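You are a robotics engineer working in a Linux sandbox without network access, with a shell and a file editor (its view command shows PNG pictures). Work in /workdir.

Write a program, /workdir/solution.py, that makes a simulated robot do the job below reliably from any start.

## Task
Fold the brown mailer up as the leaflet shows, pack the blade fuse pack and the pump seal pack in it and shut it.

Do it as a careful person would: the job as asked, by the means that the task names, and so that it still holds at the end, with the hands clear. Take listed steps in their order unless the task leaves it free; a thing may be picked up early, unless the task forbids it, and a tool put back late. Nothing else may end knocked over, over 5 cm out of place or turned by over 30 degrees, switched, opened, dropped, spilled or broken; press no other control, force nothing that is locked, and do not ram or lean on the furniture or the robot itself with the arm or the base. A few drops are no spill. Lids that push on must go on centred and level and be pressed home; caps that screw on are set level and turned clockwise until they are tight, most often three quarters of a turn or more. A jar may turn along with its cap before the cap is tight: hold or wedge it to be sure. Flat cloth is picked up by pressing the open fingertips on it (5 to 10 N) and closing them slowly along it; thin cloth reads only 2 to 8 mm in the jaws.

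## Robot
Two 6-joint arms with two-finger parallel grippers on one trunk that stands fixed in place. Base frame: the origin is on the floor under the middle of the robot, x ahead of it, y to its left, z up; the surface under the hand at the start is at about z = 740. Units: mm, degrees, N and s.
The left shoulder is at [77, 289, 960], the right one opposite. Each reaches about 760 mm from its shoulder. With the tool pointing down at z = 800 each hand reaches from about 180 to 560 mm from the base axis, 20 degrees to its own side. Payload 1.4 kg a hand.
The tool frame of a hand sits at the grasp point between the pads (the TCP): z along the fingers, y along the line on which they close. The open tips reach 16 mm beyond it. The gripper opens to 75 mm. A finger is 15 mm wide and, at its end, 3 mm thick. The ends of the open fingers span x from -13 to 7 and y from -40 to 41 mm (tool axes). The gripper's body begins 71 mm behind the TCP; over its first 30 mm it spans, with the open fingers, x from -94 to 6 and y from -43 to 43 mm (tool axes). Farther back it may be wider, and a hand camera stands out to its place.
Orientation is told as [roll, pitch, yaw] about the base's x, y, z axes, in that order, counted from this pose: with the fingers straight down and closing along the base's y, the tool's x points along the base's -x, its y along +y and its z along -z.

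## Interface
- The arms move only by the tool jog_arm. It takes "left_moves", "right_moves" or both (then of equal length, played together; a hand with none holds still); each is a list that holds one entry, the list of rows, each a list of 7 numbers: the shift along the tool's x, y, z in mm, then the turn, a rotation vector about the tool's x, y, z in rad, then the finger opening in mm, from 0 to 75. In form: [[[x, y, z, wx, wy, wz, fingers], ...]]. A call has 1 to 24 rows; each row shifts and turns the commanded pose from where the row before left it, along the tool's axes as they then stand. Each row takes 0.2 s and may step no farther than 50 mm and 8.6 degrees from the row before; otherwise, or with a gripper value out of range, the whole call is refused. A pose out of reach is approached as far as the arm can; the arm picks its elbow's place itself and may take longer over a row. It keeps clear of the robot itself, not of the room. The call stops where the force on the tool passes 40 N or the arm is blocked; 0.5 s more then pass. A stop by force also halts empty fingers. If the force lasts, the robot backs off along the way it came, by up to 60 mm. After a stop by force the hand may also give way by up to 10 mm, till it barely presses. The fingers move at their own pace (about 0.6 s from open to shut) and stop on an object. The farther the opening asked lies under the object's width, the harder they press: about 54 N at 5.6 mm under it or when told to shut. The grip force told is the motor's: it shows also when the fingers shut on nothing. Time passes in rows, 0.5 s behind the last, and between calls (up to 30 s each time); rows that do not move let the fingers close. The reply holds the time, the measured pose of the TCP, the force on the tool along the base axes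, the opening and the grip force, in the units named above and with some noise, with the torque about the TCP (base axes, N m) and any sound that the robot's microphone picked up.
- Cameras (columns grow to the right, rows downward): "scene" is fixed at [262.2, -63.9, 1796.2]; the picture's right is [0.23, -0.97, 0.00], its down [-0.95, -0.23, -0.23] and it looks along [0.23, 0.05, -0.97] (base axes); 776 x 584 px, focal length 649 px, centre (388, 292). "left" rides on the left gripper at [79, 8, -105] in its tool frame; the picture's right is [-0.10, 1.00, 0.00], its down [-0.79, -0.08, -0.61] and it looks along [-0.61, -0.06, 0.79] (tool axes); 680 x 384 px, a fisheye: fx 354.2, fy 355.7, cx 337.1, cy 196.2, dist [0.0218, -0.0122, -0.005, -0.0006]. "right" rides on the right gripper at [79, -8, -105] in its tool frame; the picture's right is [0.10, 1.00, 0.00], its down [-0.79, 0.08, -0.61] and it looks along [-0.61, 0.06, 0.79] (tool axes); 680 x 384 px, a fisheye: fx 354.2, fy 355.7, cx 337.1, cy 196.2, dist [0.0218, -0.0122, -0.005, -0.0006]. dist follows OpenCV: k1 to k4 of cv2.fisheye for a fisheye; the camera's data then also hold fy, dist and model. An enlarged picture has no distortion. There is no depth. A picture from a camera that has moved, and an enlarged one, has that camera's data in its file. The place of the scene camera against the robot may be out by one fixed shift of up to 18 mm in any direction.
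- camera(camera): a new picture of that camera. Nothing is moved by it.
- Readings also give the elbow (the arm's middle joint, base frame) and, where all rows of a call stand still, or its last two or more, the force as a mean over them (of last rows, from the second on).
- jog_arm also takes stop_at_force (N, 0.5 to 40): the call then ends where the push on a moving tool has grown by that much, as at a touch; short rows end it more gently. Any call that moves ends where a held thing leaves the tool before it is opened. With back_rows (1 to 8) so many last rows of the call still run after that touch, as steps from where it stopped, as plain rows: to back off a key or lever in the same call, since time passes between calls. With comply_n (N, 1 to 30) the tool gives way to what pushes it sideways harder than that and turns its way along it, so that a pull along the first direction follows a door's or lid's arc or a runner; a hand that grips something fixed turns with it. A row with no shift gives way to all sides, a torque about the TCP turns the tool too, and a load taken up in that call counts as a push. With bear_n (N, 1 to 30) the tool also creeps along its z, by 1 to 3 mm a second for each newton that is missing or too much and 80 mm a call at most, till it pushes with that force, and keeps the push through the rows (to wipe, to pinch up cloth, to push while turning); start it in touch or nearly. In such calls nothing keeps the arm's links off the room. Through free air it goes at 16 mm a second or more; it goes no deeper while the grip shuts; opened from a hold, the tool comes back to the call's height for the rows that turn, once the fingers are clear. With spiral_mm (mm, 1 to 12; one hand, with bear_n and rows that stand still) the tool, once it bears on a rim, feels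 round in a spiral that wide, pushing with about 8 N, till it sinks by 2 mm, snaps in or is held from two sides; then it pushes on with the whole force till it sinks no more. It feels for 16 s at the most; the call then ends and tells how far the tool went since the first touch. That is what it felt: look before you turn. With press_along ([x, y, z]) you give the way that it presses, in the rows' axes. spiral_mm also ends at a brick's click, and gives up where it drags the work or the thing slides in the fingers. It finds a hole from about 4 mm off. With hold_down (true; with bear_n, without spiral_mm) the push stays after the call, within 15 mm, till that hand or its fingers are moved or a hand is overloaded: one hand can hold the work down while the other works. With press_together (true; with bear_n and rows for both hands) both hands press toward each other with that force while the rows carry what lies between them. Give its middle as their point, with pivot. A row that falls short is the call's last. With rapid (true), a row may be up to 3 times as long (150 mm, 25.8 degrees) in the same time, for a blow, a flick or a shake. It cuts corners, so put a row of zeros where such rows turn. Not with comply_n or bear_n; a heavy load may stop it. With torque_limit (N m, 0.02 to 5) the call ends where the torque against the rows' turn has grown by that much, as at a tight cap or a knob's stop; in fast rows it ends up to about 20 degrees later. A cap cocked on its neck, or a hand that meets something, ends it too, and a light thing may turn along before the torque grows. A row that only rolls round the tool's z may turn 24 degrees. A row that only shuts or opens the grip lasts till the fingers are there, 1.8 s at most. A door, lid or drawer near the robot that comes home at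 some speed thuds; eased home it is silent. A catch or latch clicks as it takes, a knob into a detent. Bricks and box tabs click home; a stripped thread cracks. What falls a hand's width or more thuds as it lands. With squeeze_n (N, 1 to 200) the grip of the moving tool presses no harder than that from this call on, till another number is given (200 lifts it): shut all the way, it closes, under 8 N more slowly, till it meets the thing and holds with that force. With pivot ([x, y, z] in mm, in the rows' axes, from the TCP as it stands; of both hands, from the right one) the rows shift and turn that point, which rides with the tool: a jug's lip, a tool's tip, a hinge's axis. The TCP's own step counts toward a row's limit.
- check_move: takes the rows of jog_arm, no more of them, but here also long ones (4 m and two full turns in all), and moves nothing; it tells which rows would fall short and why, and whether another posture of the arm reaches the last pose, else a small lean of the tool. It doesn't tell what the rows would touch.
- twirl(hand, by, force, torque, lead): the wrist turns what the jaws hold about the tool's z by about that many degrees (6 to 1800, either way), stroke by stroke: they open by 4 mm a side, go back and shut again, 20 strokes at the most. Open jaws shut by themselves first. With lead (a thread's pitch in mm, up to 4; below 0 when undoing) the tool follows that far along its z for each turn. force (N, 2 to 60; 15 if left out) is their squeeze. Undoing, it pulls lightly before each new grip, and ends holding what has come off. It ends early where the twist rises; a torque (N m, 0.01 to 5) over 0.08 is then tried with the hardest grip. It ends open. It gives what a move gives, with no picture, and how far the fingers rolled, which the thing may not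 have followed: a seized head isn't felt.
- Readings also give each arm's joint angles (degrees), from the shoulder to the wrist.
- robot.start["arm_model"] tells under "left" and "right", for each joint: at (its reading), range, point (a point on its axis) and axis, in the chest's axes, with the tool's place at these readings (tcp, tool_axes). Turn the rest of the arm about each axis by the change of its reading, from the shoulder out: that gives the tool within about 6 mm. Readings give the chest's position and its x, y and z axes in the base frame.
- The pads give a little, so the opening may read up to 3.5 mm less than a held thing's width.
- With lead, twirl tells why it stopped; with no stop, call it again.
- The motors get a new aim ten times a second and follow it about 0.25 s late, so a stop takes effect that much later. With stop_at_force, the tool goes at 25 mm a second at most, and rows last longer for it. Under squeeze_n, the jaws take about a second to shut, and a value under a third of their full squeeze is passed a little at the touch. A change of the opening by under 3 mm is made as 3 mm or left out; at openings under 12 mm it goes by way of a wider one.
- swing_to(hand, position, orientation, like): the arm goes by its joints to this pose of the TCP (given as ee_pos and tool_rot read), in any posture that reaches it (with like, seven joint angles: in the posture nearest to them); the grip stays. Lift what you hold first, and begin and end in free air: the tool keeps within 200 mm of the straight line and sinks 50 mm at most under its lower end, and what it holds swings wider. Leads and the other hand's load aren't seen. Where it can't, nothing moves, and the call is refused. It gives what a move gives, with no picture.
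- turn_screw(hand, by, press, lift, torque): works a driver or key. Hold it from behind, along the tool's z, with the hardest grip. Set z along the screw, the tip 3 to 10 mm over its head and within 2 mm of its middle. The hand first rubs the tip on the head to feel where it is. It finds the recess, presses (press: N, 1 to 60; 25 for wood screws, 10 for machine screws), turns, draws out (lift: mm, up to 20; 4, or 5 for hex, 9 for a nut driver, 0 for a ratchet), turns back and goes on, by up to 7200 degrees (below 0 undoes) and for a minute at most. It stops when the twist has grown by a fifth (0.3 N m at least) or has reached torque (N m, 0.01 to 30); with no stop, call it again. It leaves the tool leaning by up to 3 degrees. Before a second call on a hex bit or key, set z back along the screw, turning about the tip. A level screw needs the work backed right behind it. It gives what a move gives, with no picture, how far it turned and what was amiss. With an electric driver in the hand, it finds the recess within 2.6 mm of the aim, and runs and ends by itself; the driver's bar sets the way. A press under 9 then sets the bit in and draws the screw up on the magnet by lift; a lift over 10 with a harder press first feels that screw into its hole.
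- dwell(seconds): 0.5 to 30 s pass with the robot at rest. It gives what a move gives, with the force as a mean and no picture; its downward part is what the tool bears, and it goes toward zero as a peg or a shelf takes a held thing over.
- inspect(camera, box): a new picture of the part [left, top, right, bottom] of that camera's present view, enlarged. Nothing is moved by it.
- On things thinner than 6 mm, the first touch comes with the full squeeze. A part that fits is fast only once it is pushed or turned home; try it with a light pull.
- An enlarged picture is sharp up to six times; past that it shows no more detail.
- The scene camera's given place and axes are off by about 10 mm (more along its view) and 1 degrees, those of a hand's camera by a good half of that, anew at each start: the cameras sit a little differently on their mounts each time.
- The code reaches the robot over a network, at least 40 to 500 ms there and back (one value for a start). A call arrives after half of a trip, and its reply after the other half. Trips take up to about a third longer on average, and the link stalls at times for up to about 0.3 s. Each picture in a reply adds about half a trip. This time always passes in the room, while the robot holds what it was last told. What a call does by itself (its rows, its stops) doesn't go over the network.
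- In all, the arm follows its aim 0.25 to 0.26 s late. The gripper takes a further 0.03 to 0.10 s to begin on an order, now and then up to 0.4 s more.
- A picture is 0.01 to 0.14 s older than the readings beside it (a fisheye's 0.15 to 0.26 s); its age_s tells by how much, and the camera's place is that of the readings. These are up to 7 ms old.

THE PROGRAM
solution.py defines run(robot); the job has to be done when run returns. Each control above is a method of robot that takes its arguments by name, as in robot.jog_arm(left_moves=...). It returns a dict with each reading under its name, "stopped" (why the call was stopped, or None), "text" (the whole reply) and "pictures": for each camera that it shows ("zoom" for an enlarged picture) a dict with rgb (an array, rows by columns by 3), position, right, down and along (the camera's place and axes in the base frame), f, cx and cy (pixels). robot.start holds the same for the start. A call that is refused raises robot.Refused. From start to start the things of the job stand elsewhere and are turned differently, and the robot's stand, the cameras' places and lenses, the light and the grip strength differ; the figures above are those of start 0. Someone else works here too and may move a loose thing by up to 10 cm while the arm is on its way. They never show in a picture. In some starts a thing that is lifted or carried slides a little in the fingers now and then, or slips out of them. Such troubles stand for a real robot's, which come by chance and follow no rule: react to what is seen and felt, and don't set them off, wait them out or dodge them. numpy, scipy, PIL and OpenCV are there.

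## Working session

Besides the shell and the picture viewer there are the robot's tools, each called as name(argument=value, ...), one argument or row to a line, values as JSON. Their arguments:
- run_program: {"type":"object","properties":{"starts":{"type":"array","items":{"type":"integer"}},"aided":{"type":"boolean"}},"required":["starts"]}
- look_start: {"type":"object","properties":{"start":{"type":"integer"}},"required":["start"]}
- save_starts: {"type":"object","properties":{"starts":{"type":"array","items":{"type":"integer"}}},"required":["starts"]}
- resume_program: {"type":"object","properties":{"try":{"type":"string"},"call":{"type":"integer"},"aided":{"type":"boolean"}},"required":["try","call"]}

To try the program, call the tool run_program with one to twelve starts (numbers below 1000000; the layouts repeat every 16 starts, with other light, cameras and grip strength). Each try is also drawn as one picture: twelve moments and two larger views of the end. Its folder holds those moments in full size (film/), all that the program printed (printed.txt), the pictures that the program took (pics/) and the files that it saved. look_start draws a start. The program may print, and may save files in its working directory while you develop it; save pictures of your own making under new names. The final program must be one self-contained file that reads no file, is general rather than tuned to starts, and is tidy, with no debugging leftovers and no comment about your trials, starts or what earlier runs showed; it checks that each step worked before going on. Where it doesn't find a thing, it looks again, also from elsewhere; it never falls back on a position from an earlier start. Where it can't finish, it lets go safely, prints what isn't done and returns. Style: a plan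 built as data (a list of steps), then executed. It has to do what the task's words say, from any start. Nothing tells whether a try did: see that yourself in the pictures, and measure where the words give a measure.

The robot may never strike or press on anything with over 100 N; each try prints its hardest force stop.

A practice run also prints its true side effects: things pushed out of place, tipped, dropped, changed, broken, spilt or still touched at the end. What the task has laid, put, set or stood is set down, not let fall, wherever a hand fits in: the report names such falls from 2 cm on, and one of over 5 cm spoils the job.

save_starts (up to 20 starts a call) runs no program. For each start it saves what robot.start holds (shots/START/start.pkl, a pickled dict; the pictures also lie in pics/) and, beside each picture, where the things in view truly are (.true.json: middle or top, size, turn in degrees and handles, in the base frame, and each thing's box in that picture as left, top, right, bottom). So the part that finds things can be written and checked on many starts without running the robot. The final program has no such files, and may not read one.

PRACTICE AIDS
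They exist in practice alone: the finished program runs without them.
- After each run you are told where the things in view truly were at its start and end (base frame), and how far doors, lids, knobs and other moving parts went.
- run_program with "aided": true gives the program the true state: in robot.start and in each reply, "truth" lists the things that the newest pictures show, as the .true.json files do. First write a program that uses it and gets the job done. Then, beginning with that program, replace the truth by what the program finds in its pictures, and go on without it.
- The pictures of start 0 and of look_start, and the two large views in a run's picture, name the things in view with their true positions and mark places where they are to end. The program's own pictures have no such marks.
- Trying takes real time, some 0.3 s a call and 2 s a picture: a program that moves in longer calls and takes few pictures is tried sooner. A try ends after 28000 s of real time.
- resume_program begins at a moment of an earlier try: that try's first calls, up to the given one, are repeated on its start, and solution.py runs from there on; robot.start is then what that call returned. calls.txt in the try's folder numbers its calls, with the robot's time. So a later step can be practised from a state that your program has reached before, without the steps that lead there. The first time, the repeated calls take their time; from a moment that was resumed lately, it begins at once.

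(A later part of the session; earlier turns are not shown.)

run_program(
  starts=[0,2,4,5,10,12,14,15,3,6,7,9],
  aided=true,
)

```text
start 0: the program ran to its end; ended at 1035 s after 567 calls; force stops 0; side effects: none; picture: runs/077_start0/film.png
truly, at the start (base frame, mm): brown mailer middle [402.0, -40.0, 741.0], turned -125.0 degrees; blade fuse pack middle [432.0, 349.0, 749.0], turned -57.0 degrees; brown mailer inside top [405.0, -42.0, 743.0], turned -125.0 degrees; pump seal pack middle [456.0, -374.0, 749.0], turned -93.0 degrees; brown mailer left front ear middle [400.0, 108.0, 741.0], turned to -0.0 degrees (shut 90.0, open 0.0); brown mailer front wall middle [330.0, 11.0, 741.0], turned to 0.0 degrees (shut 90.0, open 0.0); brown mailer right outer wall middle [327.0, -146.0, 741.0], turned to -0.0 degrees (shut 90.0, open 0.0); brown mailer right wall top middle [307.0, -174.0, 741.0], turned to 0.0 degrees (shut 90.0, open 0.0); brown mailer right front ear middle [262.0, -88.0, 741.0], turned to -0.0 degrees (shut 90.0, open 0.0); brown mailer right inner wall middle [287.0, -202.0, 741.0], turned to 0.0 degrees (shut 90.0, open 0.0); brown mailer right back ear middle [403.0, -188.0, 741.0], turned to 0.0 degrees (shut 90.0, open 0.0); brown mailer left outer wall middle [476.0, 67.0, 741.0], turned to -0.0 degrees (shut 90.0, open 0.0); brown mailer left wall top middle [497.0, 95.0, 741.0], turned to 0.0 degrees (shut 90.0, open 0.0); brown mailer left inner wall middle [516.0, 123.0, 741.0], turned to 0.0 degrees (shut 90.0, open 0.0); brown mailer back wall middle [474.0, -90.0, 741.0], turned to -0.0 degrees (shut 90.0, open 0.0); brown mailer right lid wing middle [481.0, -231.0, 741.0], turned to 0.0 degrees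 (shut 90.0, open 0.0)
truly, at the end (base frame, mm): brown mailer middle [363.0, 66.0, 741.0], turned -88.0 degrees; blade fuse pack middle [450.0, 400.0, 749.0], turned 3.0 degrees; brown mailer inside top [367.0, 66.0, 743.0], turned -88.0 degrees; pump seal pack middle [456.0, -374.0, 749.0], turned -93.0 degrees; brown mailer left lid wing middle [444.0, 179.0, 856.0], turned to 0.3 degrees (shut 90.0, open 0.0); brown mailer left front ear middle [321.0, 159.0, 776.0], turned to 90.7 degrees (shut 90.0, open 0.0); brown mailer tuck flap middle [466.0, 70.0, 937.0], turned to -0.0 degrees (shut 90.0, open 0.0); brown mailer left back ear middle [400.0, 163.0, 777.0], turned to 89.3 degrees (shut 90.0, open 0.0); brown mailer right inner wall middle [368.0, -76.0, 804.0], turned to 61.2 degrees (shut 90.0, open 0.0); brown mailer left inner wall middle [356.0, 265.0, 742.0], turned to 0.0 degrees (shut 90.0, open 0.0); brown mailer left wall top middle [357.0, 231.0, 742.0], turned to -0.2 degrees (shut 90.0, open 0.0); brown mailer left outer wall middle [358.0, 196.0, 742.0], turned to 0.5 degrees (shut 90.0, open 0.0); brown mailer right lid wing middle [452.0, -41.0, 856.0], turned to -1.3 degrees (shut 90.0, open 0.0); brown mailer lid middle [448.0, 69.0, 856.0], turned to 2.6 degrees (shut 90.0, open 0.0); brown mailer right wall top middle [368.0, -90.0, 774.0], turned to 30.5 degrees (shut 90.0, open 0.0); brown mailer right front ear middle [327.0, -37.0, 776.0], turned to 73.4 degrees (shut 90.0, open 0.0)
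truly, parts that move: brown mailer left front ear turns from 90 (shut) to 0 (open) degrees: -0 at the start, -12 to 155.2 on the way, 90.7 at the end; brown mailer front wall turns from 90 (shut) to 0 (open) degrees: 0 at the start, 0 to 142.1 on the way, 85.3 at the end; brown mailer right outer wall turns from 90 (shut) to 0 (open) degrees: -0 at the start, -0 to 90.4 on the way, 28.2 at the end; brown mailer right wall top turns from 90 (shut) to 0 (open) degrees: 0 at the start, -0.3 to 81.6 on the way, 30.5 at the end; brown mailer right front ear turns from 90 (shut) to 0 (open) degrees: -0 at the start, -12 to 151.9 on the way, 73.4 at the end; brown mailer right inner wall turns from 90 (shut) to 0 (open) degrees: 0 at the start, -0.1 to 111.5 on the way, 61.2 at the end; brown mailer right back ear turns from 90 (shut) to 0 (open) degrees: 0 at the start, -7.4 to 155.3 on the way, 75.4 at the end; brown mailer left outer wall turns from 90 (shut) to 0 (open) degrees: -0 at the start, -0.1 to 1.3 on the way, 0.5 at the end
   FAULT clamp skipped
Stopped: could not roll the right side wall in.
FAILED 19 roll the right side wall in call 567 | ['F=90 B=71 eBR=94(85)', 'F=79 eFR=88(73) oR=26 tR=43(30) iR=52(61)']
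steps 0 1 3 3 3 3 3 3 4 6 7 8 10 9 12 11 14 13 16 15 18 19 19 19 19 19 19  t=1030

start 2: the program ran to its end; ended at 1242 s after 679 calls; force stops 0; side effects: none; picture: runs/077_start2/film.png
truly, at the start (base frame, mm): brown mailer middle [451.0, -157.0, 741.0], turned -89.0 degrees; blade fuse pack middle [485.0, 198.0, 749.0], turned -86.0 degrees; brown mailer inside top [455.0, -157.0, 743.0], turned -89.0 degrees; pump seal pack middle [463.0, -492.0, 749.0], turned -89.0 degrees; brown mailer right front ear middle [368.0, -279.0, 741.0], turned to -0.0 degrees (shut 90.0, open 0.0); brown mailer front wall middle [364.0, -160.0, 741.0], turned to 0.0 degrees (shut 90.0, open 0.0); brown mailer right outer wall middle [455.0, -287.0, 741.0], turned to -0.0 degrees (shut 90.0, open 0.0); brown mailer right wall top middle [456.0, -322.0, 741.0], turned to 0.0 degrees (shut 90.0, open 0.0); brown mailer right inner wall middle [457.0, -356.0, 741.0], turned to 0.0 degrees (shut 90.0, open 0.0); brown mailer left front ear middle [362.0, -40.0, 741.0], turned to -0.0 degrees (shut 90.0, open 0.0); brown mailer right back ear middle [541.0, -275.0, 741.0], turned to 0.0 degrees (shut 90.0, open 0.0); brown mailer left inner wall middle [446.0, 42.0, 741.0], turned to 0.0 degrees (shut 90.0, open 0.0); brown mailer left wall top middle [447.0, 8.0, 741.0], turned to 0.0 degrees (shut 90.0, open 0.0); brown mailer left outer wall middle [448.0, -27.0, 741.0], turned to -0.0 degrees (shut 90.0, open 0.0); brown mailer back wall middle [539.0, -155.0, 741.0], turned to -0.0 degrees (shut 90.0, open 0.0); brown mailer right lid wing middle [629.0, -263.0, 741.0], turned to 0.0 degrees (shut 90.0, open 0.0)
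truly, at the end (base frame, mm): brown mailer middle [521.0, 7.0, 741.0], turned -91.0 degrees; blade fuse pack middle [526.0, 46.0, 752.0], turned 0.0 degrees; brown mailer inside top [525.0, 7.0, 743.0], turned -91.0 degrees; pump seal pack middle [522.0, -27.0, 752.0], turned 2.0 degrees; brown mailer right lid wing middle [522.0, -78.0, 832.0], turned to 94.2 degrees (shut 90.0, open 0.0); brown mailer left lid wing middle [524.0, 93.0, 832.0], turned to 93.9 degrees (shut 90.0, open 0.0); brown mailer right wall top middle [519.0, -88.0, 804.0], turned to 92.7 degrees (shut 90.0, open 0.0); brown mailer left wall top middle [522.0, 103.0, 805.0], turned to 89.3 degrees (shut 90.0, open 0.0); brown mailer right outer wall middle [519.0, -91.0, 773.0], turned to 89.6 degrees (shut 90.0, open 0.0); brown mailer right front ear middle [488.0, -87.0, 772.0], turned to 89.5 degrees (shut 90.0, open 0.0); brown mailer tuck flap middle [479.0, 8.0, 882.0], turned to 64.2 degrees (shut 90.0, open 0.0); brown mailer left outer wall middle [522.0, 106.0, 773.0], turned to 89.6 degrees (shut 90.0, open 0.0); brown mailer right inner wall middle [520.0, -84.0, 773.0], turned to 86.7 degrees (shut 90.0, open 0.0); brown mailer left inner wall middle [522.0, 99.0, 774.0], turned to 90.1 degrees (shut 90.0, open 0.0); brown mailer lid middle [541.0, 7.0, 847.0], turned to 38.6 degrees (shut 90.0, open 0.0); brown mailer front wall middle [464.0, 8.0, 773.0], turned to 90.1 degrees (shut 90.0, open 0.0)
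truly, parts that move: brown mailer right front ear turns from 90 (shut) to 0 (open) degrees: -0 at the start, -11.7 to 152.1 on the way, 89.5 at the end; brown mailer front wall turns from 90 (shut) to 0 (open) degrees: 0 at the start, -0.1 to 142 on the way, 90.1 at the end; brown mailer right outer wall turns from 90 (shut) to 0 (open) degrees: -0 at the start, -0 to 90.4 on the way, 89.6 at the end; brown mailer right wall top turns from 90 (shut) to 0 (open) degrees: 0 at the start, -0.4 to 94.1 on the way, 92.7 at the end; brown mailer right inner wall turns from 90 (shut) to 0 (open) degrees: 0 at the start, 0 to 111.6 on the way, 86.7 at the end; brown mailer left front ear turns from 90 (shut) to 0 (open) degrees: -0 at the start, -11.7 to 150.4 on the way, 89.5 at the end; brown mailer right back ear turns from 90 (shut) to 0 (open) degrees: 0 at the start, -7.7 to 150.8 on the way, 89.5 at the end; brown mailer left inner wall turns from 90 (shut) to 0 (open) degrees: 0 at the start, 0 to 110.2 on the way, 90.1 at the end
Stopped: could not shut the lid.
FAILED 32 shut the lid call 679 | ['lid=63 tk=104(64)', 'lid=65 tk=103(65) wR=90(94)', 'lid=66 tk=103(69) wR=89(94)', 'lid=41(39) tk=63']
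steps 0 1 3 3 4 6 7 8 10 9 12 11 14 13 16 15 18 19 20 21 22 23 24 25 26 27 28 29 30 31 32 32 32 32  t=1241

start 4: the program ran to its end; ended at 1116 s after 539 calls; force stops 0; side effects: none; picture: runs/077_start4/film.png
truly, at the start (base frame, mm): brown mailer middle [360.0, -90.0, 741.0], turned -75.0 degrees; blade fuse pack middle [350.0, 284.0, 749.0], turned -24.0 degrees; brown mailer inside top [363.0, -89.0, 743.0], turned -75.0 degrees; pump seal pack middle [403.0, -410.0, 749.0], turned -88.0 degrees; brown mailer left inner wall middle [308.0, 103.0, 741.0], turned to 0.0 degrees (shut 90.0, open 0.0); brown mailer left wall top middle [317.0, 69.0, 741.0], turned to 0.0 degrees (shut 90.0, open 0.0); brown mailer left outer wall middle [326.0, 36.0, 741.0], turned to -0.0 degrees (shut 90.0, open 0.0); brown mailer left back ear middle [412.0, 48.0, 741.0], turned to 0.0 degrees (shut 90.0, open 0.0); brown mailer left front ear middle [245.0, 4.0, 741.0], turned to -0.0 degrees (shut 90.0, open 0.0); brown mailer right front ear middle [307.0, -228.0, 741.0], turned to -0.0 degrees (shut 90.0, open 0.0); brown mailer left lid wing middle [500.0, 62.0, 741.0], turned to 0.0 degrees (shut 90.0, open 0.0); brown mailer front wall middle [275.0, -112.0, 741.0], turned to 0.0 degrees (shut 90.0, open 0.0); brown mailer back wall middle [445.0, -67.0, 741.0], turned to -0.0 degrees (shut 90.0, open 0.0); brown mailer right outer wall middle [393.0, -215.0, 741.0], turned to -0.0 degrees (shut 90.0, open 0.0); brown mailer right wall top middle [402.0, -249.0, 741.0], turned to 0.0 degrees (shut 90.0, open 0.0); brown mailer right inner wall middle [411.0, -282.0, 741.0], turned to 0.0 degrees (shut 90.0, open 0.0)
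truly, at the end (base frame, mm): brown mailer middle [378.0, 11.0, 741.0], turned -97.0 degrees; blade fuse pack middle [473.0, 381.0, 749.0], turned 0.0 degrees; brown mailer inside top [382.0, 11.0, 743.0], turned -97.0 degrees; pump seal pack middle [403.0, -410.0, 749.0], turned -88.0 degrees; brown mailer right lid wing middle [439.0, -107.0, 858.0], turned to -1.4 degrees (shut 90.0, open 0.0); brown mailer left lid wing middle [464.0, 112.0, 859.0], turned to 0.3 degrees (shut 90.0, open 0.0); brown mailer right inner wall middle [365.0, -103.0, 816.0], turned to 63.7 degrees (shut 90.0, open 0.0); brown mailer right wall top middle [362.0, -127.0, 794.0], turned to 27.1 degrees (shut 90.0, open 0.0); brown mailer left front ear middle [351.0, 110.0, 776.0], turned to 89.2 degrees (shut 90.0, open 0.0); brown mailer left inner wall middle [401.0, 209.0, 742.0], turned to 0.2 degrees (shut 90.0, open 0.0); brown mailer left wall top middle [397.0, 175.0, 742.0], turned to -0.1 degrees (shut 90.0, open 0.0); brown mailer right outer wall middle [364.0, -107.0, 766.0], turned to 50.8 degrees (shut 90.0, open 0.0); brown mailer right front ear middle [329.0, -80.0, 776.0], turned to 87.7 degrees (shut 90.0, open 0.0); brown mailer left back ear middle [425.0, 99.0, 775.0], turned to 94.9 degrees (shut 90.0, open 0.0); brown mailer left outer wall middle [393.0, 140.0, 742.0], turned to 0.0 degrees (shut 90.0, open 0.0); brown mailer tuck flap middle [460.0, 1.0, 940.0], turned to -0.0 degrees (shut 90.0, open 0.0)
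truly, parts that move: brown mailer left inner wall turns from 90 (shut) to 0 (open) degrees: 0 at the start, 0 to 0.4 on the way, 0.2 at the end; brown mailer left wall top turns from 90 (shut) to 0 (open) degrees: 0 at the start, -0.3 to 0.1 on the way, -0.1 at the end; brown mailer left outer wall turns from 90 (shut) to 0 (open) degrees: -0 at the start, -0.4 to 0.8 on the way, 0 at the end; brown mailer left back ear turns from 90 (shut) to 0 (open) degrees: 0 at the start, -7.5 to 159.5 on the way, 94.9 at the end; brown mailer left front ear turns from 90 (shut) to 0 (open) degrees: -0 at the start, -11.6 to 152.5 on the way, 89.2 at the end; brown mailer right front ear turns from 90 (shut) to 0 (open) degrees: -0 at the start, -11.6 to 152.3 on the way, 87.7 at the end; brown mailer left lid wing turns from 90 (shut) to 0 (open) degrees: 0 at the start, 0 to 0.3 on the way, 0.3 at the end; brown mailer front wall turns from 90 (shut) to 0 (open) degrees: 0 at the start, 0 to 141.9 on the way, 78.9 at the end
Stopped: could not roll the right side wall in.
FAILED 19 roll the right side wall in call 539 | ['F=87 iR=50(57)', 'F=79 oR=49(51) tR=39(27) iR=55(64)']
steps 0 1 3 3 4 6 7 8 10 9 12 11 14 13 16 18 19 19 19 19 19 19  t=1114

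start 5: the program ran to its end; ended at 1374 s after 688 calls; force stops 0; side effects: none; picture: runs/077_start5/film.png
truly, at the start (base frame, mm): brown mailer middle [414.0, -7.0, 741.0], turned -112.0 degrees; blade fuse pack middle [478.0, 349.0, 749.0], turned -58.0 degrees; brown mailer inside top [417.0, -9.0, 743.0], turned -112.0 degrees; pump seal pack middle [450.0, -269.0, 749.0], turned -82.0 degrees; brown mailer right front ear middle [288.0, -86.0, 741.0], turned to -0.0 degrees (shut 90.0, open 0.0); brown mailer right outer wall middle [365.0, -128.0, 741.0], turned to -0.0 degrees (shut 90.0, open 0.0); brown mailer right wall top middle [352.0, -160.0, 741.0], turned to 0.0 degrees (shut 90.0, open 0.0); brown mailer right inner wall middle [339.0, -192.0, 741.0], turned to 0.0 degrees (shut 90.0, open 0.0); brown mailer front wall middle [332.0, 26.0, 741.0], turned to 0.0 degrees (shut 90.0, open 0.0); brown mailer right back ear middle [449.0, -151.0, 741.0], turned to 0.0 degrees (shut 90.0, open 0.0); brown mailer left front ear middle [378.0, 136.0, 741.0], turned to -0.0 degrees (shut 90.0, open 0.0); brown mailer back wall middle [495.0, -40.0, 741.0], turned to -0.0 degrees (shut 90.0, open 0.0); brown mailer left outer wall middle [462.0, 113.0, 741.0], turned to -0.0 degrees (shut 90.0, open 0.0); brown mailer left wall top middle [475.0, 146.0, 741.0], turned to 0.0 degrees (shut 90.0, open 0.0); brown mailer right lid wing middle [535.0, -175.0, 741.0], turned to 0.0 degrees (shut 90.0, open 0.0); brown mailer left inner wall middle [488.0, 177.0, 741.0], turned to 0.0 degrees (shut 90.0, open 0.0)
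truly, at the end (base frame, mm): brown mailer middle [517.0, 11.0, 741.0], turned -90.0 degrees; blade fuse pack middle [525.0, 50.0, 752.0], turned 1.0 degrees; brown mailer inside top [521.0, 11.0, 743.0], turned -90.0 degrees; pump seal pack middle [519.0, -22.0, 752.0], turned 2.0 degrees; brown mailer left lid wing middle [519.0, 96.0, 832.0], turned to 95.8 degrees (shut 90.0, open 0.0); brown mailer right lid wing middle [518.0, -75.0, 832.0], turned to 93.8 degrees (shut 90.0, open 0.0); brown mailer left wall top middle [517.0, 106.0, 805.0], turned to 88.3 degrees (shut 90.0, open 0.0); brown mailer right wall top middle [516.0, -84.0, 804.0], turned to 92.6 degrees (shut 90.0, open 0.0); brown mailer left front ear middle [486.0, 106.0, 772.0], turned to 89.5 degrees (shut 90.0, open 0.0); brown mailer tuck flap middle [475.0, 11.0, 881.0], turned to 66.2 degrees (shut 90.0, open 0.0); brown mailer left outer wall middle [517.0, 109.0, 773.0], turned to 89.6 degrees (shut 90.0, open 0.0); brown mailer left inner wall middle [517.0, 102.0, 774.0], turned to 91.0 degrees (shut 90.0, open 0.0); brown mailer right outer wall middle [516.0, -88.0, 773.0], turned to 89.6 degrees (shut 90.0, open 0.0); brown mailer right inner wall middle [516.0, -80.0, 773.0], turned to 86.7 degrees (shut 90.0, open 0.0); brown mailer lid middle [537.0, 11.0, 847.0], turned to 38.4 degrees (shut 90.0, open 0.0); brown mailer front wall middle [460.0, 11.0, 773.0], turned to 89.8 degrees (shut 90.0, open 0.0)
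truly, parts that move: brown mailer right front ear turns from 90 (shut) to 0 (open) degrees: -0 at the start, -12 to 153.3 on the way, 89.5 at the end; brown mailer right outer wall turns from 90 (shut) to 0 (open) degrees: -0 at the start, -0.1 to 90.5 on the way, 89.6 at the end; brown mailer right wall top turns from 90 (shut) to 0 (open) degrees: 0 at the start, -0.3 to 94 on the way, 92.6 at the end; brown mailer right inner wall turns from 90 (shut) to 0 (open) degrees: 0 at the start, 0 to 111.9 on the way, 86.7 at the end; brown mailer front wall turns from 90 (shut) to 0 (open) degrees: 0 at the start, -0.7 to 142.1 on the way, 89.8 at the end; brown mailer right back ear turns from 90 (shut) to 0 (open) degrees: 0 at the start, -7.7 to 149.5 on the way, 89.5 at the end; brown mailer left front ear turns from 90 (shut) to 0 (open) degrees: -0 at the start, -12 to 153.1 on the way, 89.5 at the end; brown mailer back wall turns from 90 (shut) to 0 (open) degrees: -0 at the start, -0 to 98.1 on the way, 91.2 at the end
Stopped: could not shut the lid.
FAILED 32 shut the lid call 688 | ['lid=63(60) tk=65', 'lid=65 tk=104(68)', 'lid=66 tk=104(70)', 'lid=40 tk=68(66)']
steps 0 2 3 3 3 4 6 7 8 10 9 12 11 14 13 16 15 18 19 20 21 22 23 24 25 26 27 28 29 30 31 32 32 32 32  t=1373

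start 10: the program ran to its end; ended at 1183 s after 629 calls; force stops 0; side effects: none; picture: runs/077_start10/film.png
truly, at the start (base frame, mm): brown mailer middle [333.0, -35.0, 741.0], turned -104.0 degrees; blade fuse pack middle [376.0, 289.0, 749.0], turned -100.0 degrees; brown mailer inside top [337.0, -36.0, 743.0], turned -104.0 degrees; pump seal pack middle [348.0, -417.0, 749.0], turned -102.0 degrees; brown mailer left outer wall middle [365.0, 91.0, 741.0], turned to -0.0 degrees (shut 90.0, open 0.0); brown mailer left front ear middle [279.0, 103.0, 741.0], turned to -0.0 degrees (shut 90.0, open 0.0); brown mailer right wall top middle [293.0, -195.0, 741.0], turned to 0.0 degrees (shut 90.0, open 0.0); brown mailer left wall top middle [374.0, 125.0, 741.0], turned to 0.0 degrees (shut 90.0, open 0.0); brown mailer right inner wall middle [285.0, -228.0, 741.0], turned to 0.0 degrees (shut 90.0, open 0.0); brown mailer right outer wall middle [301.0, -161.0, 741.0], turned to -0.0 degrees (shut 90.0, open 0.0); brown mailer right back ear middle [388.0, -172.0, 741.0], turned to 0.0 degrees (shut 90.0, open 0.0); brown mailer left inner wall middle [382.0, 158.0, 741.0], turned to 0.0 degrees (shut 90.0, open 0.0); brown mailer left back ear middle [447.0, 60.0, 741.0], turned to 0.0 degrees (shut 90.0, open 0.0); brown mailer front wall middle [248.0, -13.0, 741.0], turned to 0.0 degrees (shut 90.0, open 0.0); brown mailer right lid wing middle [476.0, -184.0, 741.0], turned to 0.0 degrees (shut 90.0, open 0.0); brown mailer right front ear middle [220.0, -130.0, 741.0], turned to -0.0 degrees (shut 90.0, open 0.0)
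truly, at the end (base frame, mm): brown mailer middle [385.0, 3.0, 741.0], turned -91.0 degrees; brown mailer left wall top middle [386.0, 99.0, 805.0], turned to 88.9 degrees (shut 90.0, open 0.0); brown mailer right wall top middle [384.0, -92.0, 804.0], turned to 93.5 degrees (shut 90.0, open 0.0); brown mailer left front ear middle [355.0, 99.0, 772.0], turned to 89.5 degrees (shut 90.0, open 0.0); brown mailer left outer wall middle [387.0, 102.0, 773.0], turned to 89.6 degrees (shut 90.0, open 0.0); brown mailer right front ear middle [352.0, -91.0, 772.0], turned to 89.5 degrees (shut 90.0, open 0.0); brown mailer right outer wall middle [384.0, -95.0, 773.0], turned to 89.6 degrees (shut 90.0, open 0.0); brown mailer left inner wall middle [386.0, 95.0, 774.0], turned to 90.4 degrees (shut 90.0, open 0.0); brown mailer left lid wing middle [387.0, 89.0, 779.0], turned to 94.3 degrees (shut 90.0, open 0.0); brown mailer right inner wall middle [384.0, -88.0, 773.0], turned to 85.9 degrees (shut 90.0, open 0.0); brown mailer right lid wing middle [385.0, -82.0, 779.0], turned to 93.9 degrees (shut 90.0, open 0.0)
truly, parts that move: brown mailer left outer wall turns from 90 (shut) to 0 (open) degrees: -0 at the start, -0 to 90.5 on the way, 89.6 at the end; brown mailer left front ear turns from 90 (shut) to 0 (open) degrees: -0 at the start, -11 to 154.7 on the way, 89.5 at the end; brown mailer right wall top turns from 90 (shut) to 0 (open) degrees: 0 at the start, -0.3 to 94.9 on the way, 93.5 at the end; brown mailer left wall top turns from 90 (shut) to 0 (open) degrees: 0 at the start, -0.3 to 99.2 on the way, 88.9 at the end; brown mailer right inner wall turns from 90 (shut) to 0 (open) degrees: 0 at the start, 0 to 111.7 on the way, 85.9 at the end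; brown mailer right outer wall turns from 90 (shut) to 0 (open) degrees: -0 at the start, -0 to 90.4 on the way, 89.6 at the end; brown mailer right back ear turns from 90 (shut) to 0 (open) degrees: 0 at the start, -8.1 to 146.8 on the way, 89.5 at the end; brown mailer left inner wall turns from 90 (shut) to 0 (open) degrees: 0 at the start, 0 to 110.5 on the way, 90.4 at the end
steps 0 1 3 3 3 4 6 7 8 10 9 12 11 14 13 16 15 18 19 20 21 22 23 24 25 26 27 28 29 30 31 32 DONE t=1183

start 12: the program ran to its end; ended at 983 s after 531 calls; force stops 0; side effects: none; picture: runs/077_start12/film.png
truly, at the start (base frame, mm): brown mailer middle [423.0, -52.0, 741.0], turned -79.0 degrees; blade fuse pack middle [403.0, 315.0, 749.0], turned -10.0 degrees; brown mailer inside top [427.0, -51.0, 743.0], turned -79.0 degrees; pump seal pack middle [416.0, -358.0, 749.0], turned -89.0 degrees; brown mailer right front ear middle [360.0, -186.0, 741.0], turned to -0.0 degrees (shut 90.0, open 0.0); brown mailer left front ear middle [316.0, 50.0, 741.0], turned to -0.0 degrees (shut 90.0, open 0.0); brown mailer left wall top middle [393.0, 110.0, 741.0], turned to 0.0 degrees (shut 90.0, open 0.0); brown mailer left outer wall middle [399.0, 76.0, 741.0], turned to -0.0 degrees (shut 90.0, open 0.0); brown mailer left inner wall middle [386.0, 144.0, 741.0], turned to 0.0 degrees (shut 90.0, open 0.0); brown mailer right outer wall middle [447.0, -180.0, 741.0], turned to -0.0 degrees (shut 90.0, open 0.0); brown mailer right wall top middle [454.0, -214.0, 741.0], turned to 0.0 degrees (shut 90.0, open 0.0); brown mailer front wall middle [337.0, -68.0, 741.0], turned to 0.0 degrees (shut 90.0, open 0.0); brown mailer right inner wall middle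 [460.0, -248.0, 741.0], turned to 0.0 degrees (shut 90.0, open 0.0); brown mailer left back ear middle [486.0, 82.0, 741.0], turned to 0.0 degrees (shut 90.0, open 0.0); brown mailer right back ear middle [531.0, -154.0, 741.0], turned to 0.0 degrees (shut 90.0, open 0.0); brown mailer back wall middle [510.0, -35.0, 741.0], turned to -0.0 degrees (shut 90.0, open 0.0)
truly, at the end (base frame, mm): brown mailer middle [381.0, 23.0, 741.0], turned -101.0 degrees; blade fuse pack middle [461.0, 385.0, 749.0], turned 1.0 degrees; brown mailer inside top [385.0, 22.0, 743.0], turned -101.0 degrees; pump seal pack middle [416.0, -358.0, 749.0], turned -89.0 degrees; brown mailer right lid wing middle [430.0, -100.0, 859.0], turned to -0.3 degrees (shut 90.0, open 0.0); brown mailer right inner wall middle [359.0, -89.0, 816.0], turned to 57.5 degrees (shut 90.0, open 0.0); brown mailer right wall top middle [354.0, -113.0, 794.0], turned to 35.1 degrees (shut 90.0, open 0.0); brown mailer left lid wing middle [474.0, 116.0, 859.0], turned to 0.1 degrees (shut 90.0, open 0.0); brown mailer left front ear middle [366.0, 125.0, 774.0], turned to 84.9 degrees (shut 90.0, open 0.0); brown mailer left inner wall middle [421.0, 218.0, 742.0], turned to 0.1 degrees (shut 90.0, open 0.0); brown mailer right outer wall middle [358.0, -94.0, 766.0], turned to 50.6 degrees (shut 90.0, open 0.0); brown mailer left wall top middle [414.0, 184.0, 742.0], turned to -0.1 degrees (shut 90.0, open 0.0); brown mailer right front ear middle [328.0, -66.0, 774.0], turned to 84.7 degrees (shut 90.0, open 0.0); brown mailer right back ear middle [398.0, -79.0, 775.0], turned to 88.0 degrees (shut 90.0, open 0.0); brown mailer left back ear middle [436.0, 108.0, 775.0], turned to 91.5 degrees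 (shut 90.0, open 0.0); brown mailer left outer wall middle [407.0, 150.0, 742.0], turned to 0.0 degrees (shut 90.0, open 0.0)
truly, parts that move: brown mailer right front ear turns from 90 (shut) to 0 (open) degrees: -0 at the start, -11.5 to 149.9 on the way, 84.7 at the end; brown mailer left front ear turns from 90 (shut) to 0 (open) degrees: -0 at the start, -11.5 to 152.9 on the way, 84.9 at the end; brown mailer left wall top turns from 90 (shut) to 0 (open) degrees: 0 at the start, -0.3 to 0.1 on the way, -0.1 at the end; brown mailer left outer wall turns from 90 (shut) to 0 (open) degrees: -0 at the start, -0.2 to 1 on the way, 0 at the end; brown mailer left inner wall turns from 90 (shut) to 0 (open) degrees: 0 at the start, 0 to 0.4 on the way, 0.1 at the end; brown mailer right outer wall turns from 90 (shut) to 0 (open) degrees: -0 at the start, -0 to 90.4 on the way, 50.6 at the end; brown mailer right wall top turns from 90 (shut) to 0 (open) degrees: 0 at the start, -0.3 to 88.7 on the way, 35.1 at the end; brown mailer front wall turns from 90 (shut) to 0 (open) degrees: 0 at the start, 0 to 141.9 on the way, 83.8 at the end
   FAULT clamp skipped
Stopped: could not roll the right side wall in.
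FAILED 19 roll the right side wall in call 531 | ['F=87(90) oR=45', 'oR=49 tR=39(35) iR=57']
steps 0 1 3 3 4 6 7 8 10 9 12 11 14 13 16 15 18 19 19 19 19 19 19  t=982

start 14: the program ran to its end; ended at 1331 s after 625 calls; force stops 0; side effects: none; picture: runs/077_start14/film.png
truly, at the start (base frame, mm): brown mailer middle [311.0, -129.0, 741.0], turned -95.0 degrees; blade fuse pack middle [353.0, 301.0, 749.0], turned 80.0 degrees; brown mailer inside top [315.0, -129.0, 743.0], turned -95.0 degrees; pump seal pack middle [346.0, -446.0, 749.0], turned -57.0 degrees; brown mailer right wall top middle [297.0, -293.0, 741.0], turned to 0.0 degrees (shut 90.0, open 0.0); brown mailer right outer wall middle [300.0, -258.0, 741.0], turned to -0.0 degrees (shut 90.0, open 0.0); brown mailer right inner wall middle [295.0, -327.0, 741.0], turned to 0.0 degrees (shut 90.0, open 0.0); brown mailer right front ear middle [215.0, -241.0, 741.0], turned to -0.0 degrees (shut 90.0, open 0.0); brown mailer right back ear middle [387.0, -255.0, 741.0], turned to 0.0 degrees (shut 90.0, open 0.0); brown mailer front wall middle [224.0, -121.0, 741.0], turned to 0.0 degrees (shut 90.0, open 0.0); brown mailer back wall middle [399.0, -136.0, 741.0], turned to -0.0 degrees (shut 90.0, open 0.0); brown mailer right lid wing middle [476.0, -253.0, 741.0], turned to 0.0 degrees (shut 90.0, open 0.0); brown mailer lid middle [485.0, -143.0, 741.0], turned to -0.0 degrees (shut 90.0, open 0.0); brown mailer left front ear middle [235.0, -2.0, 741.0], turned to -0.0 degrees (shut 90.0, open 0.0); brown mailer left outer wall middle [322.0, 1.0, 741.0], turned to -0.0 degrees (shut 90.0, open 0.0); brown mailer left back ear middle [407.0, -16.0, 741.0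], turned to 0.0 degrees (shut 90.0, open 0.0)
truly, at the end (base frame, mm): brown mailer middle [402.0, 4.0, 741.0], turned -90.0 degrees; brown mailer left wall top middle [402.0, 99.0, 805.0], turned to 86.2 degrees (shut 90.0, open 0.0); brown mailer right wall top middle [402.0, -91.0, 805.0], turned to 86.6 degrees (shut 90.0, open 0.0); brown mailer left front ear middle [370.0, 99.0, 772.0], turned to 89.5 degrees (shut 90.0, open 0.0); brown mailer right front ear middle [370.0, -91.0, 772.0], turned to 89.5 degrees (shut 90.0, open 0.0); brown mailer right outer wall middle [402.0, -95.0, 773.0], turned to 89.6 degrees (shut 90.0, open 0.0); brown mailer left outer wall middle [402.0, 102.0, 773.0], turned to 89.6 degrees (shut 90.0, open 0.0); brown mailer left inner wall middle [402.0, 95.0, 774.0], turned to 93.2 degrees (shut 90.0, open 0.0); brown mailer right inner wall middle [402.0, -88.0, 774.0], turned to 92.7 degrees (shut 90.0, open 0.0); brown mailer left lid wing middle [403.0, 89.0, 779.0], turned to 94.3 degrees (shut 90.0, open 0.0); brown mailer right lid wing middle [403.0, -81.0, 779.0], turned to 94.8 degrees (shut 90.0, open 0.0)
truly, parts that move: brown mailer right wall top turns from 90 (shut) to 0 (open) degrees: 0 at the start, -0.3 to 91.4 on the way, 86.6 at the end; brown mailer right outer wall turns from 90 (shut) to 0 (open) degrees: -0 at the start, -0 to 90.5 on the way, 89.6 at the end; brown mailer right inner wall turns from 90 (shut) to 0 (open) degrees: 0 at the start, 0 to 111.1 on the way, 92.7 at the end; brown mailer right front ear turns from 90 (shut) to 0 (open) degrees: -0 at the start, -10.8 to 156 on the way, 89.5 at the end; brown mailer right back ear turns from 90 (shut) to 0 (open) degrees: 0 at the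 start, -7.8 to 146 on the way, 89.5 at the end; brown mailer front wall turns from 90 (shut) to 0 (open) degrees: 0 at the start, 0 to 141.6 on the way, 89.2 at the end; brown mailer back wall turns from 90 (shut) to 0 (open) degrees: -0 at the start, -0 to 98.7 on the way, 91.2 at the end; brown mailer right lid wing turns from 90 (shut) to 0 (open) degrees: 0 at the start, -0.1 to 158.2 on the way, 94.8 at the end
steps 0 1 3 3 4 6 7 8 10 9 12 11 14 13 16 15 18 19 20 21 22 23 24 25 26 27 28 29 30 31 32 DONE t=1331

start 15: the program ran to its end; ended at 1265 s after 637 calls; force stops 0; side effects: none; picture: runs/077_start15/film.png
truly, at the start (base frame, mm): brown mailer middle [413.0, -31.0, 741.0], turned -127.0 degrees; blade fuse pack middle [449.0, 235.0, 749.0], turned 35.0 degrees; brown mailer inside top [416.0, -34.0, 743.0], turned -127.0 degrees; pump seal pack middle [409.0, -378.0, 749.0], turned -65.0 degrees; brown mailer right wall top middle [314.0, -163.0, 741.0], turned to 0.0 degrees (shut 90.0, open 0.0); brown mailer right inner wall middle [293.0, -190.0, 741.0], turned to 0.0 degrees (shut 90.0, open 0.0); brown mailer right outer wall middle [335.0, -135.0, 741.0], turned to -0.0 degrees (shut 90.0, open 0.0); brown mailer right back ear middle [410.0, -179.0, 741.0], turned to 0.0 degrees (shut 90.0, open 0.0); brown mailer right front ear middle [272.0, -75.0, 741.0], turned to -0.0 degrees (shut 90.0, open 0.0); brown mailer right lid wing middle [486.0, -225.0, 741.0], turned to 0.0 degrees (shut 90.0, open 0.0); brown mailer back wall middle [483.0, -84.0, 741.0], turned to -0.0 degrees (shut 90.0, open 0.0); brown mailer front wall middle [343.0, 22.0, 741.0], turned to 0.0 degrees (shut 90.0, open 0.0);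 brown mailer lid middle [552.0, -137.0, 741.0], turned to -0.0 degrees (shut 90.0, open 0.0); brown mailer tuck flap middle [618.0, -186.0, 741.0], turned to -0.0 degrees (shut 90.0, open 0.0); brown mailer left back ear middle [555.0, 12.0, 741.0], turned to 0.0 degrees (shut 90.0, open 0.0); brown mailer left outer wall middle [492.0, 72.0, 741.0], turned to -0.0 degrees (shut 90.0, open 0.0)
truly, at the end (base frame, mm): brown mailer middle [372.0, -4.0, 741.0], turned -92.0 degrees; brown mailer left wall top middle [376.0, 91.0, 805.0], turned to 87.8 degrees (shut 90.0, open 0.0); brown mailer right wall top middle [369.0, -99.0, 805.0], turned to 89.3 degrees (shut 90.0, open 0.0); brown mailer left front ear middle [344.0, 92.0, 772.0], turned to 89.5 degrees (shut 90.0, open 0.0); brown mailer left outer wall middle [376.0, 94.0, 773.0], turned to 89.6 degrees (shut 90.0, open 0.0); brown mailer right front ear middle [337.0, -98.0, 772.0], turned to 89.5 degrees (shut 90.0, open 0.0); brown mailer right outer wall middle [369.0, -103.0, 773.0], turned to 89.6 degrees (shut 90.0, open 0.0); brown mailer left inner wall middle [376.0, 87.0, 774.0], turned to 91.5 degrees (shut 90.0, open 0.0); brown mailer left lid wing middle [377.0, 81.0, 779.0], turned to 94.7 degrees (shut 90.0, open 0.0); brown mailer right inner wall middle [369.0, -95.0, 774.0], turned to 90.0 degrees (shut 90.0, open 0.0); brown mailer right lid wing middle [370.0, -90.0, 779.0], turned to 93.1 degrees (shut 90.0, open 0.0)
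truly, parts that move: brown mailer right wall top turns from 90 (shut) to 0 (open) degrees: 0 at the start, -0.3 to 89.5 on the way, 89.3 at the end; brown mailer right inner wall turns from 90 (shut) to 0 (open) degrees: 0 at the start, 0 to 111.5 on the way, 90 at the end; brown mailer right outer wall turns from 90 (shut) to 0 (open) degrees: -0 at the start, -0 to 90.5 on the way, 89.6 at the end; brown mailer right back ear turns from 90 (shut) to 0 (open) degrees: 0 at the start, -7.9 to 151.9 on the way, 89.5 at the end; brown mailer right front ear turns from 90 (shut) to 0 (open) degrees: -0 at the start, -11.6 to 152.6 on the way, 89.5 at the end; brown mailer right lid wing turns from 90 (shut) to 0 (open) degrees: 0 at the start, 0 to 155.5 on the way, 93.1 at the end; brown mailer back wall turns from 90 (shut) to 0 (open) degrees: -0 at the start, -0 to 99.2 on the way, 90.9 at the end; brown mailer front wall turns from 90 (shut) to 0 (open) degrees: 0 at the start, 0 to 141.9 on the way, 89.4 at the end
steps 0 1 3 3 3 4 6 7 8 10 9 12 11 14 13 16 15 18 19 20 21 22 23 24 25 26 27 28 29 30 31 32 DONE t=1265

start 3: the program ran to its end; ended at 1332 s after 627 calls; force stops 0; side effects: none; picture: runs/077_start3/film.png
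truly, at the start (base frame, mm): brown mailer middle [467.0, -24.0, 741.0], turned -118.0 degrees; blade fuse pack middle [490.0, 350.0, 749.0], turned 86.0 degrees; brown mailer inside top [471.0, -26.0, 743.0], turned -118.0 degrees; pump seal pack middle [501.0, -398.0, 749.0], turned -61.0 degrees; brown mailer right inner wall middle [375.0, -200.0, 741.0], turned to 0.0 degrees (shut 90.0, open 0.0); brown mailer right wall top middle [391.0, -170.0, 741.0], turned to 0.0 degrees (shut 90.0, open 0.0); brown mailer right outer wall middle [407.0, -139.0, 741.0], turned to -0.0 degrees (shut 90.0, open 0.0); brown mailer right front ear middle [335.0, -90.0, 741.0], turned to -0.0 degrees (shut 90.0, open 0.0); brown mailer left front ear middle [446.0, 123.0, 741.0], turned to -0.0 degrees (shut 90.0, open 0.0); brown mailer right back ear middle [488.0, -170.0, 741.0], turned to 0.0 degrees (shut 90.0, open 0.0); brown mailer front wall middle [390.0, 17.0, 741.0], turned to 0.0 degrees (shut 90.0, open 0.0); brown mailer left outer wall middle [528.0, 91.0, 741.0], turned to -0.0 degrees (shut 90.0, open 0.0); brown mailer left wall top middle [544.0, 122.0, 741.0], turned to 0.0 degrees (shut 90.0, open 0.0); brown mailer left inner wall middle [560.0, 153.0, 741.0], turned to 0.0 degrees (shut 90.0, open 0.0); brown mailer right lid wing middle [571.0, -203.0, 741.0], turned to 0.0 degrees (shut 90.0, open 0.0); brown mailer back wall middle [546.0, -65.0, 741.0], turned to -0.0 degrees (shut 90.0, open 0.0)
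truly, at the end (base frame, mm): brown mailer middle [365.0, -1.0, 741.0], turned -91.0 degrees; brown mailer right wall top middle [363.0, -96.0, 804.0], turned to 92.7 degrees (shut 90.0, open 0.0); brown mailer left wall top middle [366.0, 94.0, 805.0], turned to 89.2 degrees (shut 90.0, open 0.0); brown mailer left front ear middle [334.0, 95.0, 772.0], turned to 89.5 degrees (shut 90.0, open 0.0); brown mailer right front ear middle [331.0, -96.0, 772.0], turned to 89.5 degrees (shut 90.0, open 0.0); brown mailer right outer wall middle [363.0, -100.0, 773.0], turned to 89.6 degrees (shut 90.0, open 0.0); brown mailer left outer wall middle [366.0, 98.0, 773.0], turned to 89.6 degrees (shut 90.0, open 0.0); brown mailer right inner wall middle [363.0, -92.0, 773.0], turned to 86.7 degrees (shut 90.0, open 0.0); brown mailer left inner wall middle [366.0, 90.0, 774.0], turned to 90.1 degrees (shut 90.0, open 0.0); brown mailer right lid wing middle [364.0, -86.0, 779.0], turned to 94.9 degrees (shut 90.0, open 0.0); brown mailer left lid wing middle [367.0, 84.0, 779.0], turned to 95.7 degrees (shut 90.0, open 0.0)
truly, parts that move: brown mailer right inner wall turns from 90 (shut) to 0 (open) degrees: 0 at the start, 0 to 111.7 on the way, 86.7 at the end; brown mailer right wall top turns from 90 (shut) to 0 (open) degrees: 0 at the start, -0.3 to 92.9 on the way, 92.7 at the end; brown mailer right outer wall turns from 90 (shut) to 0 (open) degrees: -0 at the start, -0 to 90.4 on the way, 89.6 at the end; brown mailer right front ear turns from 90 (shut) to 0 (open) degrees: -0 at the start, -10.8 to 149.3 on the way, 89.5 at the end; brown mailer left front ear turns from 90 (shut) to 0 (open) degrees: -0 at the start, -10.8 to 154.1 on the way, 89.5 at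 the end; brown mailer right back ear turns from 90 (shut) to 0 (open) degrees: 0 at the start, -7.6 to 147.6 on the way, 89.5 at the end; brown mailer front wall turns from 90 (shut) to 0 (open) degrees: 0 at the start, 0 to 141.5 on the way, 89.2 at the end; brown mailer left outer wall turns from 90 (shut) to 0 (open) degrees: -0 at the start, -0 to 90.4 on the way, 89.6 at the end
steps 0 1 3 3 3 4 6 7 8 10 9 12 11 14 13 16 15 18 19 20 21 22 23 24 25 26 27 28 29 30 31 32 DONE t=1332

start 6: the program ran to its end; ended at 1205 s after 623 calls; force stops 0; side effects: none; picture: runs/077_start6/film.png
truly, at the start (base frame, mm): brown mailer middle [321.0, -76.0, 741.0], turned -93.0 degrees; blade fuse pack middle [345.0, 234.0, 749.0], turned 136.0 degrees; brown mailer inside top [325.0, -76.0, 743.0], turned -93.0 degrees; pump seal pack middle [405.0, -422.0, 749.0], turned -58.0 degrees; brown mailer left front ear middle [242.0, 48.0, 741.0], turned to -0.0 degrees (shut 90.0, open 0.0); brown mailer left outer wall middle [329.0, 54.0, 741.0], turned to -0.0 degrees (shut 90.0, open 0.0); brown mailer left wall top middle [331.0, 88.0, 741.0], turned to 0.0 degrees (shut 90.0, open 0.0); brown mailer front wall middle [234.0, -71.0, 741.0], turned to 0.0 degrees (shut 90.0, open 0.0); brown mailer right inner wall middle [310.0, -275.0, 741.0], turned to 0.0 degrees (shut 90.0, open 0.0); brown mailer right wall top middle [312.0, -241.0, 741.0], turned to 0.0 degrees (shut 90.0, open 0.0); brown mailer left inner wall middle [333.0, 123.0, 741.0], turned to 0.0 degrees (shut 90.0, open 0.0); brown mailer right outer wall middle [314.0, -206.0, 741.0], turned to -0.0 degrees (shut 90.0, open 0.0); brown mailer right back ear middle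 [401.0, -201.0, 741.0], turned to 0.0 degrees (shut 90.0, open 0.0); brown mailer left back ear middle [415.0, 39.0, 741.0], turned to 0.0 degrees (shut 90.0, open 0.0); brown mailer back wall middle [410.0, -81.0, 741.0], turned to -0.0 degrees (shut 90.0, open 0.0); brown mailer right lid wing middle [490.0, -196.0, 741.0], turned to 0.0 degrees (shut 90.0, open 0.0)
truly, at the end (base frame, mm): brown mailer right wall top middle [356.0, -98.0, 805.0], turned to 86.4 degrees (shut 90.0, open 0.0); brown mailer right outer wall middle [356.0, -102.0, 773.0], turned to 89.6 degrees (shut 90.0, open 0.0); brown mailer left wall top middle [361.0, 92.0, 805.0], turned to 89.1 degrees (shut 90.0, open 0.0); brown mailer right inner wall middle [356.0, -94.0, 774.0], turned to 92.9 degrees (shut 90.0, open 0.0); brown mailer left front ear middle [329.0, 93.0, 772.0], turned to 89.5 degrees (shut 90.0, open 0.0); brown mailer right lid wing middle [357.0, -88.0, 779.0], turned to 94.7 degrees (shut 90.0, open 0.0); brown mailer left outer wall middle [361.0, 95.0, 773.0], turned to 89.6 degrees (shut 90.0, open 0.0); brown mailer left lid wing middle [361.0, 82.0, 779.0], turned to 94.9 degrees (shut 90.0, open 0.0)
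truly, parts that move: brown mailer left front ear turns from 90 (shut) to 0 (open) degrees: -0 at the start, -11.9 to 152.4 on the way, 89.5 at the end; brown mailer left outer wall turns from 90 (shut) to 0 (open) degrees: -0 at the start, -0 to 90.4 on the way, 89.6 at the end; brown mailer left wall top turns from 90 (shut) to 0 (open) degrees: 0 at the start, -0.3 to 99 on the way, 89.1 at the end; brown mailer front wall turns from 90 (shut) to 0 (open) degrees: 0 at the start, 0 to 142.1 on the way, 89.2 at the end; brown mailer right inner wall turns from 90 (shut) to 0 (open) degrees: 0 at the start, 0 to 111.5 on the way, 92.9 at the end; brown mailer right wall top turns from 90 (shut) to 0 (open) degrees: 0 at the start, -0.3 to 88.8 on the way, 86.4 at the end; brown mailer left inner wall turns from 90 (shut) to 0 (open) degrees: 0 at the start, 0 to 110.4 on the way, 90.2 at the end; brown mailer right outer wall turns from 90 (shut) to 0 (open) degrees: -0 at the start, -0 to 90.5 on the way, 89.6 at the end
steps 0 1 3 3 4 6 7 8 10 9 12 11 14 13 16 15 18 19 20 21 22 23 24 25 26 27 28 29 30 31 32 DONE t=1205

start 7: the program ran to its end; ended at 933 s after 496 calls; force stops 0; side effects: none; picture: runs/077_start7/film.png
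truly, at the start (base frame, mm): brown mailer middle [473.0, -67.0, 741.0], turned -80.0 degrees; blade fuse pack middle [517.0, 267.0, 749.0], turned -96.0 degrees; brown mailer inside top [477.0, -67.0, 743.0], turned -80.0 degrees; pump seal pack middle [526.0, -492.0, 749.0], turned -83.0 degrees; brown mailer left front ear middle [366.0, 35.0, 741.0], turned to -0.0 degrees (shut 90.0, open 0.0); brown mailer right front ear middle [410.0, -201.0, 741.0], turned to -0.0 degrees (shut 90.0, open 0.0); brown mailer front wall middle [387.0, -83.0, 741.0], turned to 0.0 degrees (shut 90.0, open 0.0); brown mailer left wall top middle [444.0, 95.0, 741.0], turned to 0.0 degrees (shut 90.0, open 0.0); brown mailer left outer wall middle [450.0, 60.0, 741.0], turned to -0.0 degrees (shut 90.0, open 0.0); brown mailer left inner wall middle [437.0, 128.0, 741.0], turned to 0.0 degrees (shut 90.0, open 0.0); brown mailer right outer wall middle [497.0, -195.0, 741.0], turned to -0.0 degrees (shut 90.0, open 0.0); brown mailer right wall top middle [503.0, -230.0, 741.0], turned to 0.0 degrees (shut 90.0, open 0.0); brown mailer right inner wall middle [509.0, -263.0, 741.0], turned to 0.0 degrees (shut 90.0, open 0.0); brown mailer left back ear middle [537.0, 66.0, 741.0], turned to 0.0 degrees (shut 90.0, open 0.0); brown mailer right back ear middle [580.0, -170.0, 741.0], turned to 0.0 degrees (shut 90.0, open 0.0); brown mailer back wall middle [560.0, -51.0, 741.0], turned to -0.0 degrees (shut 90.0, open 0.0)
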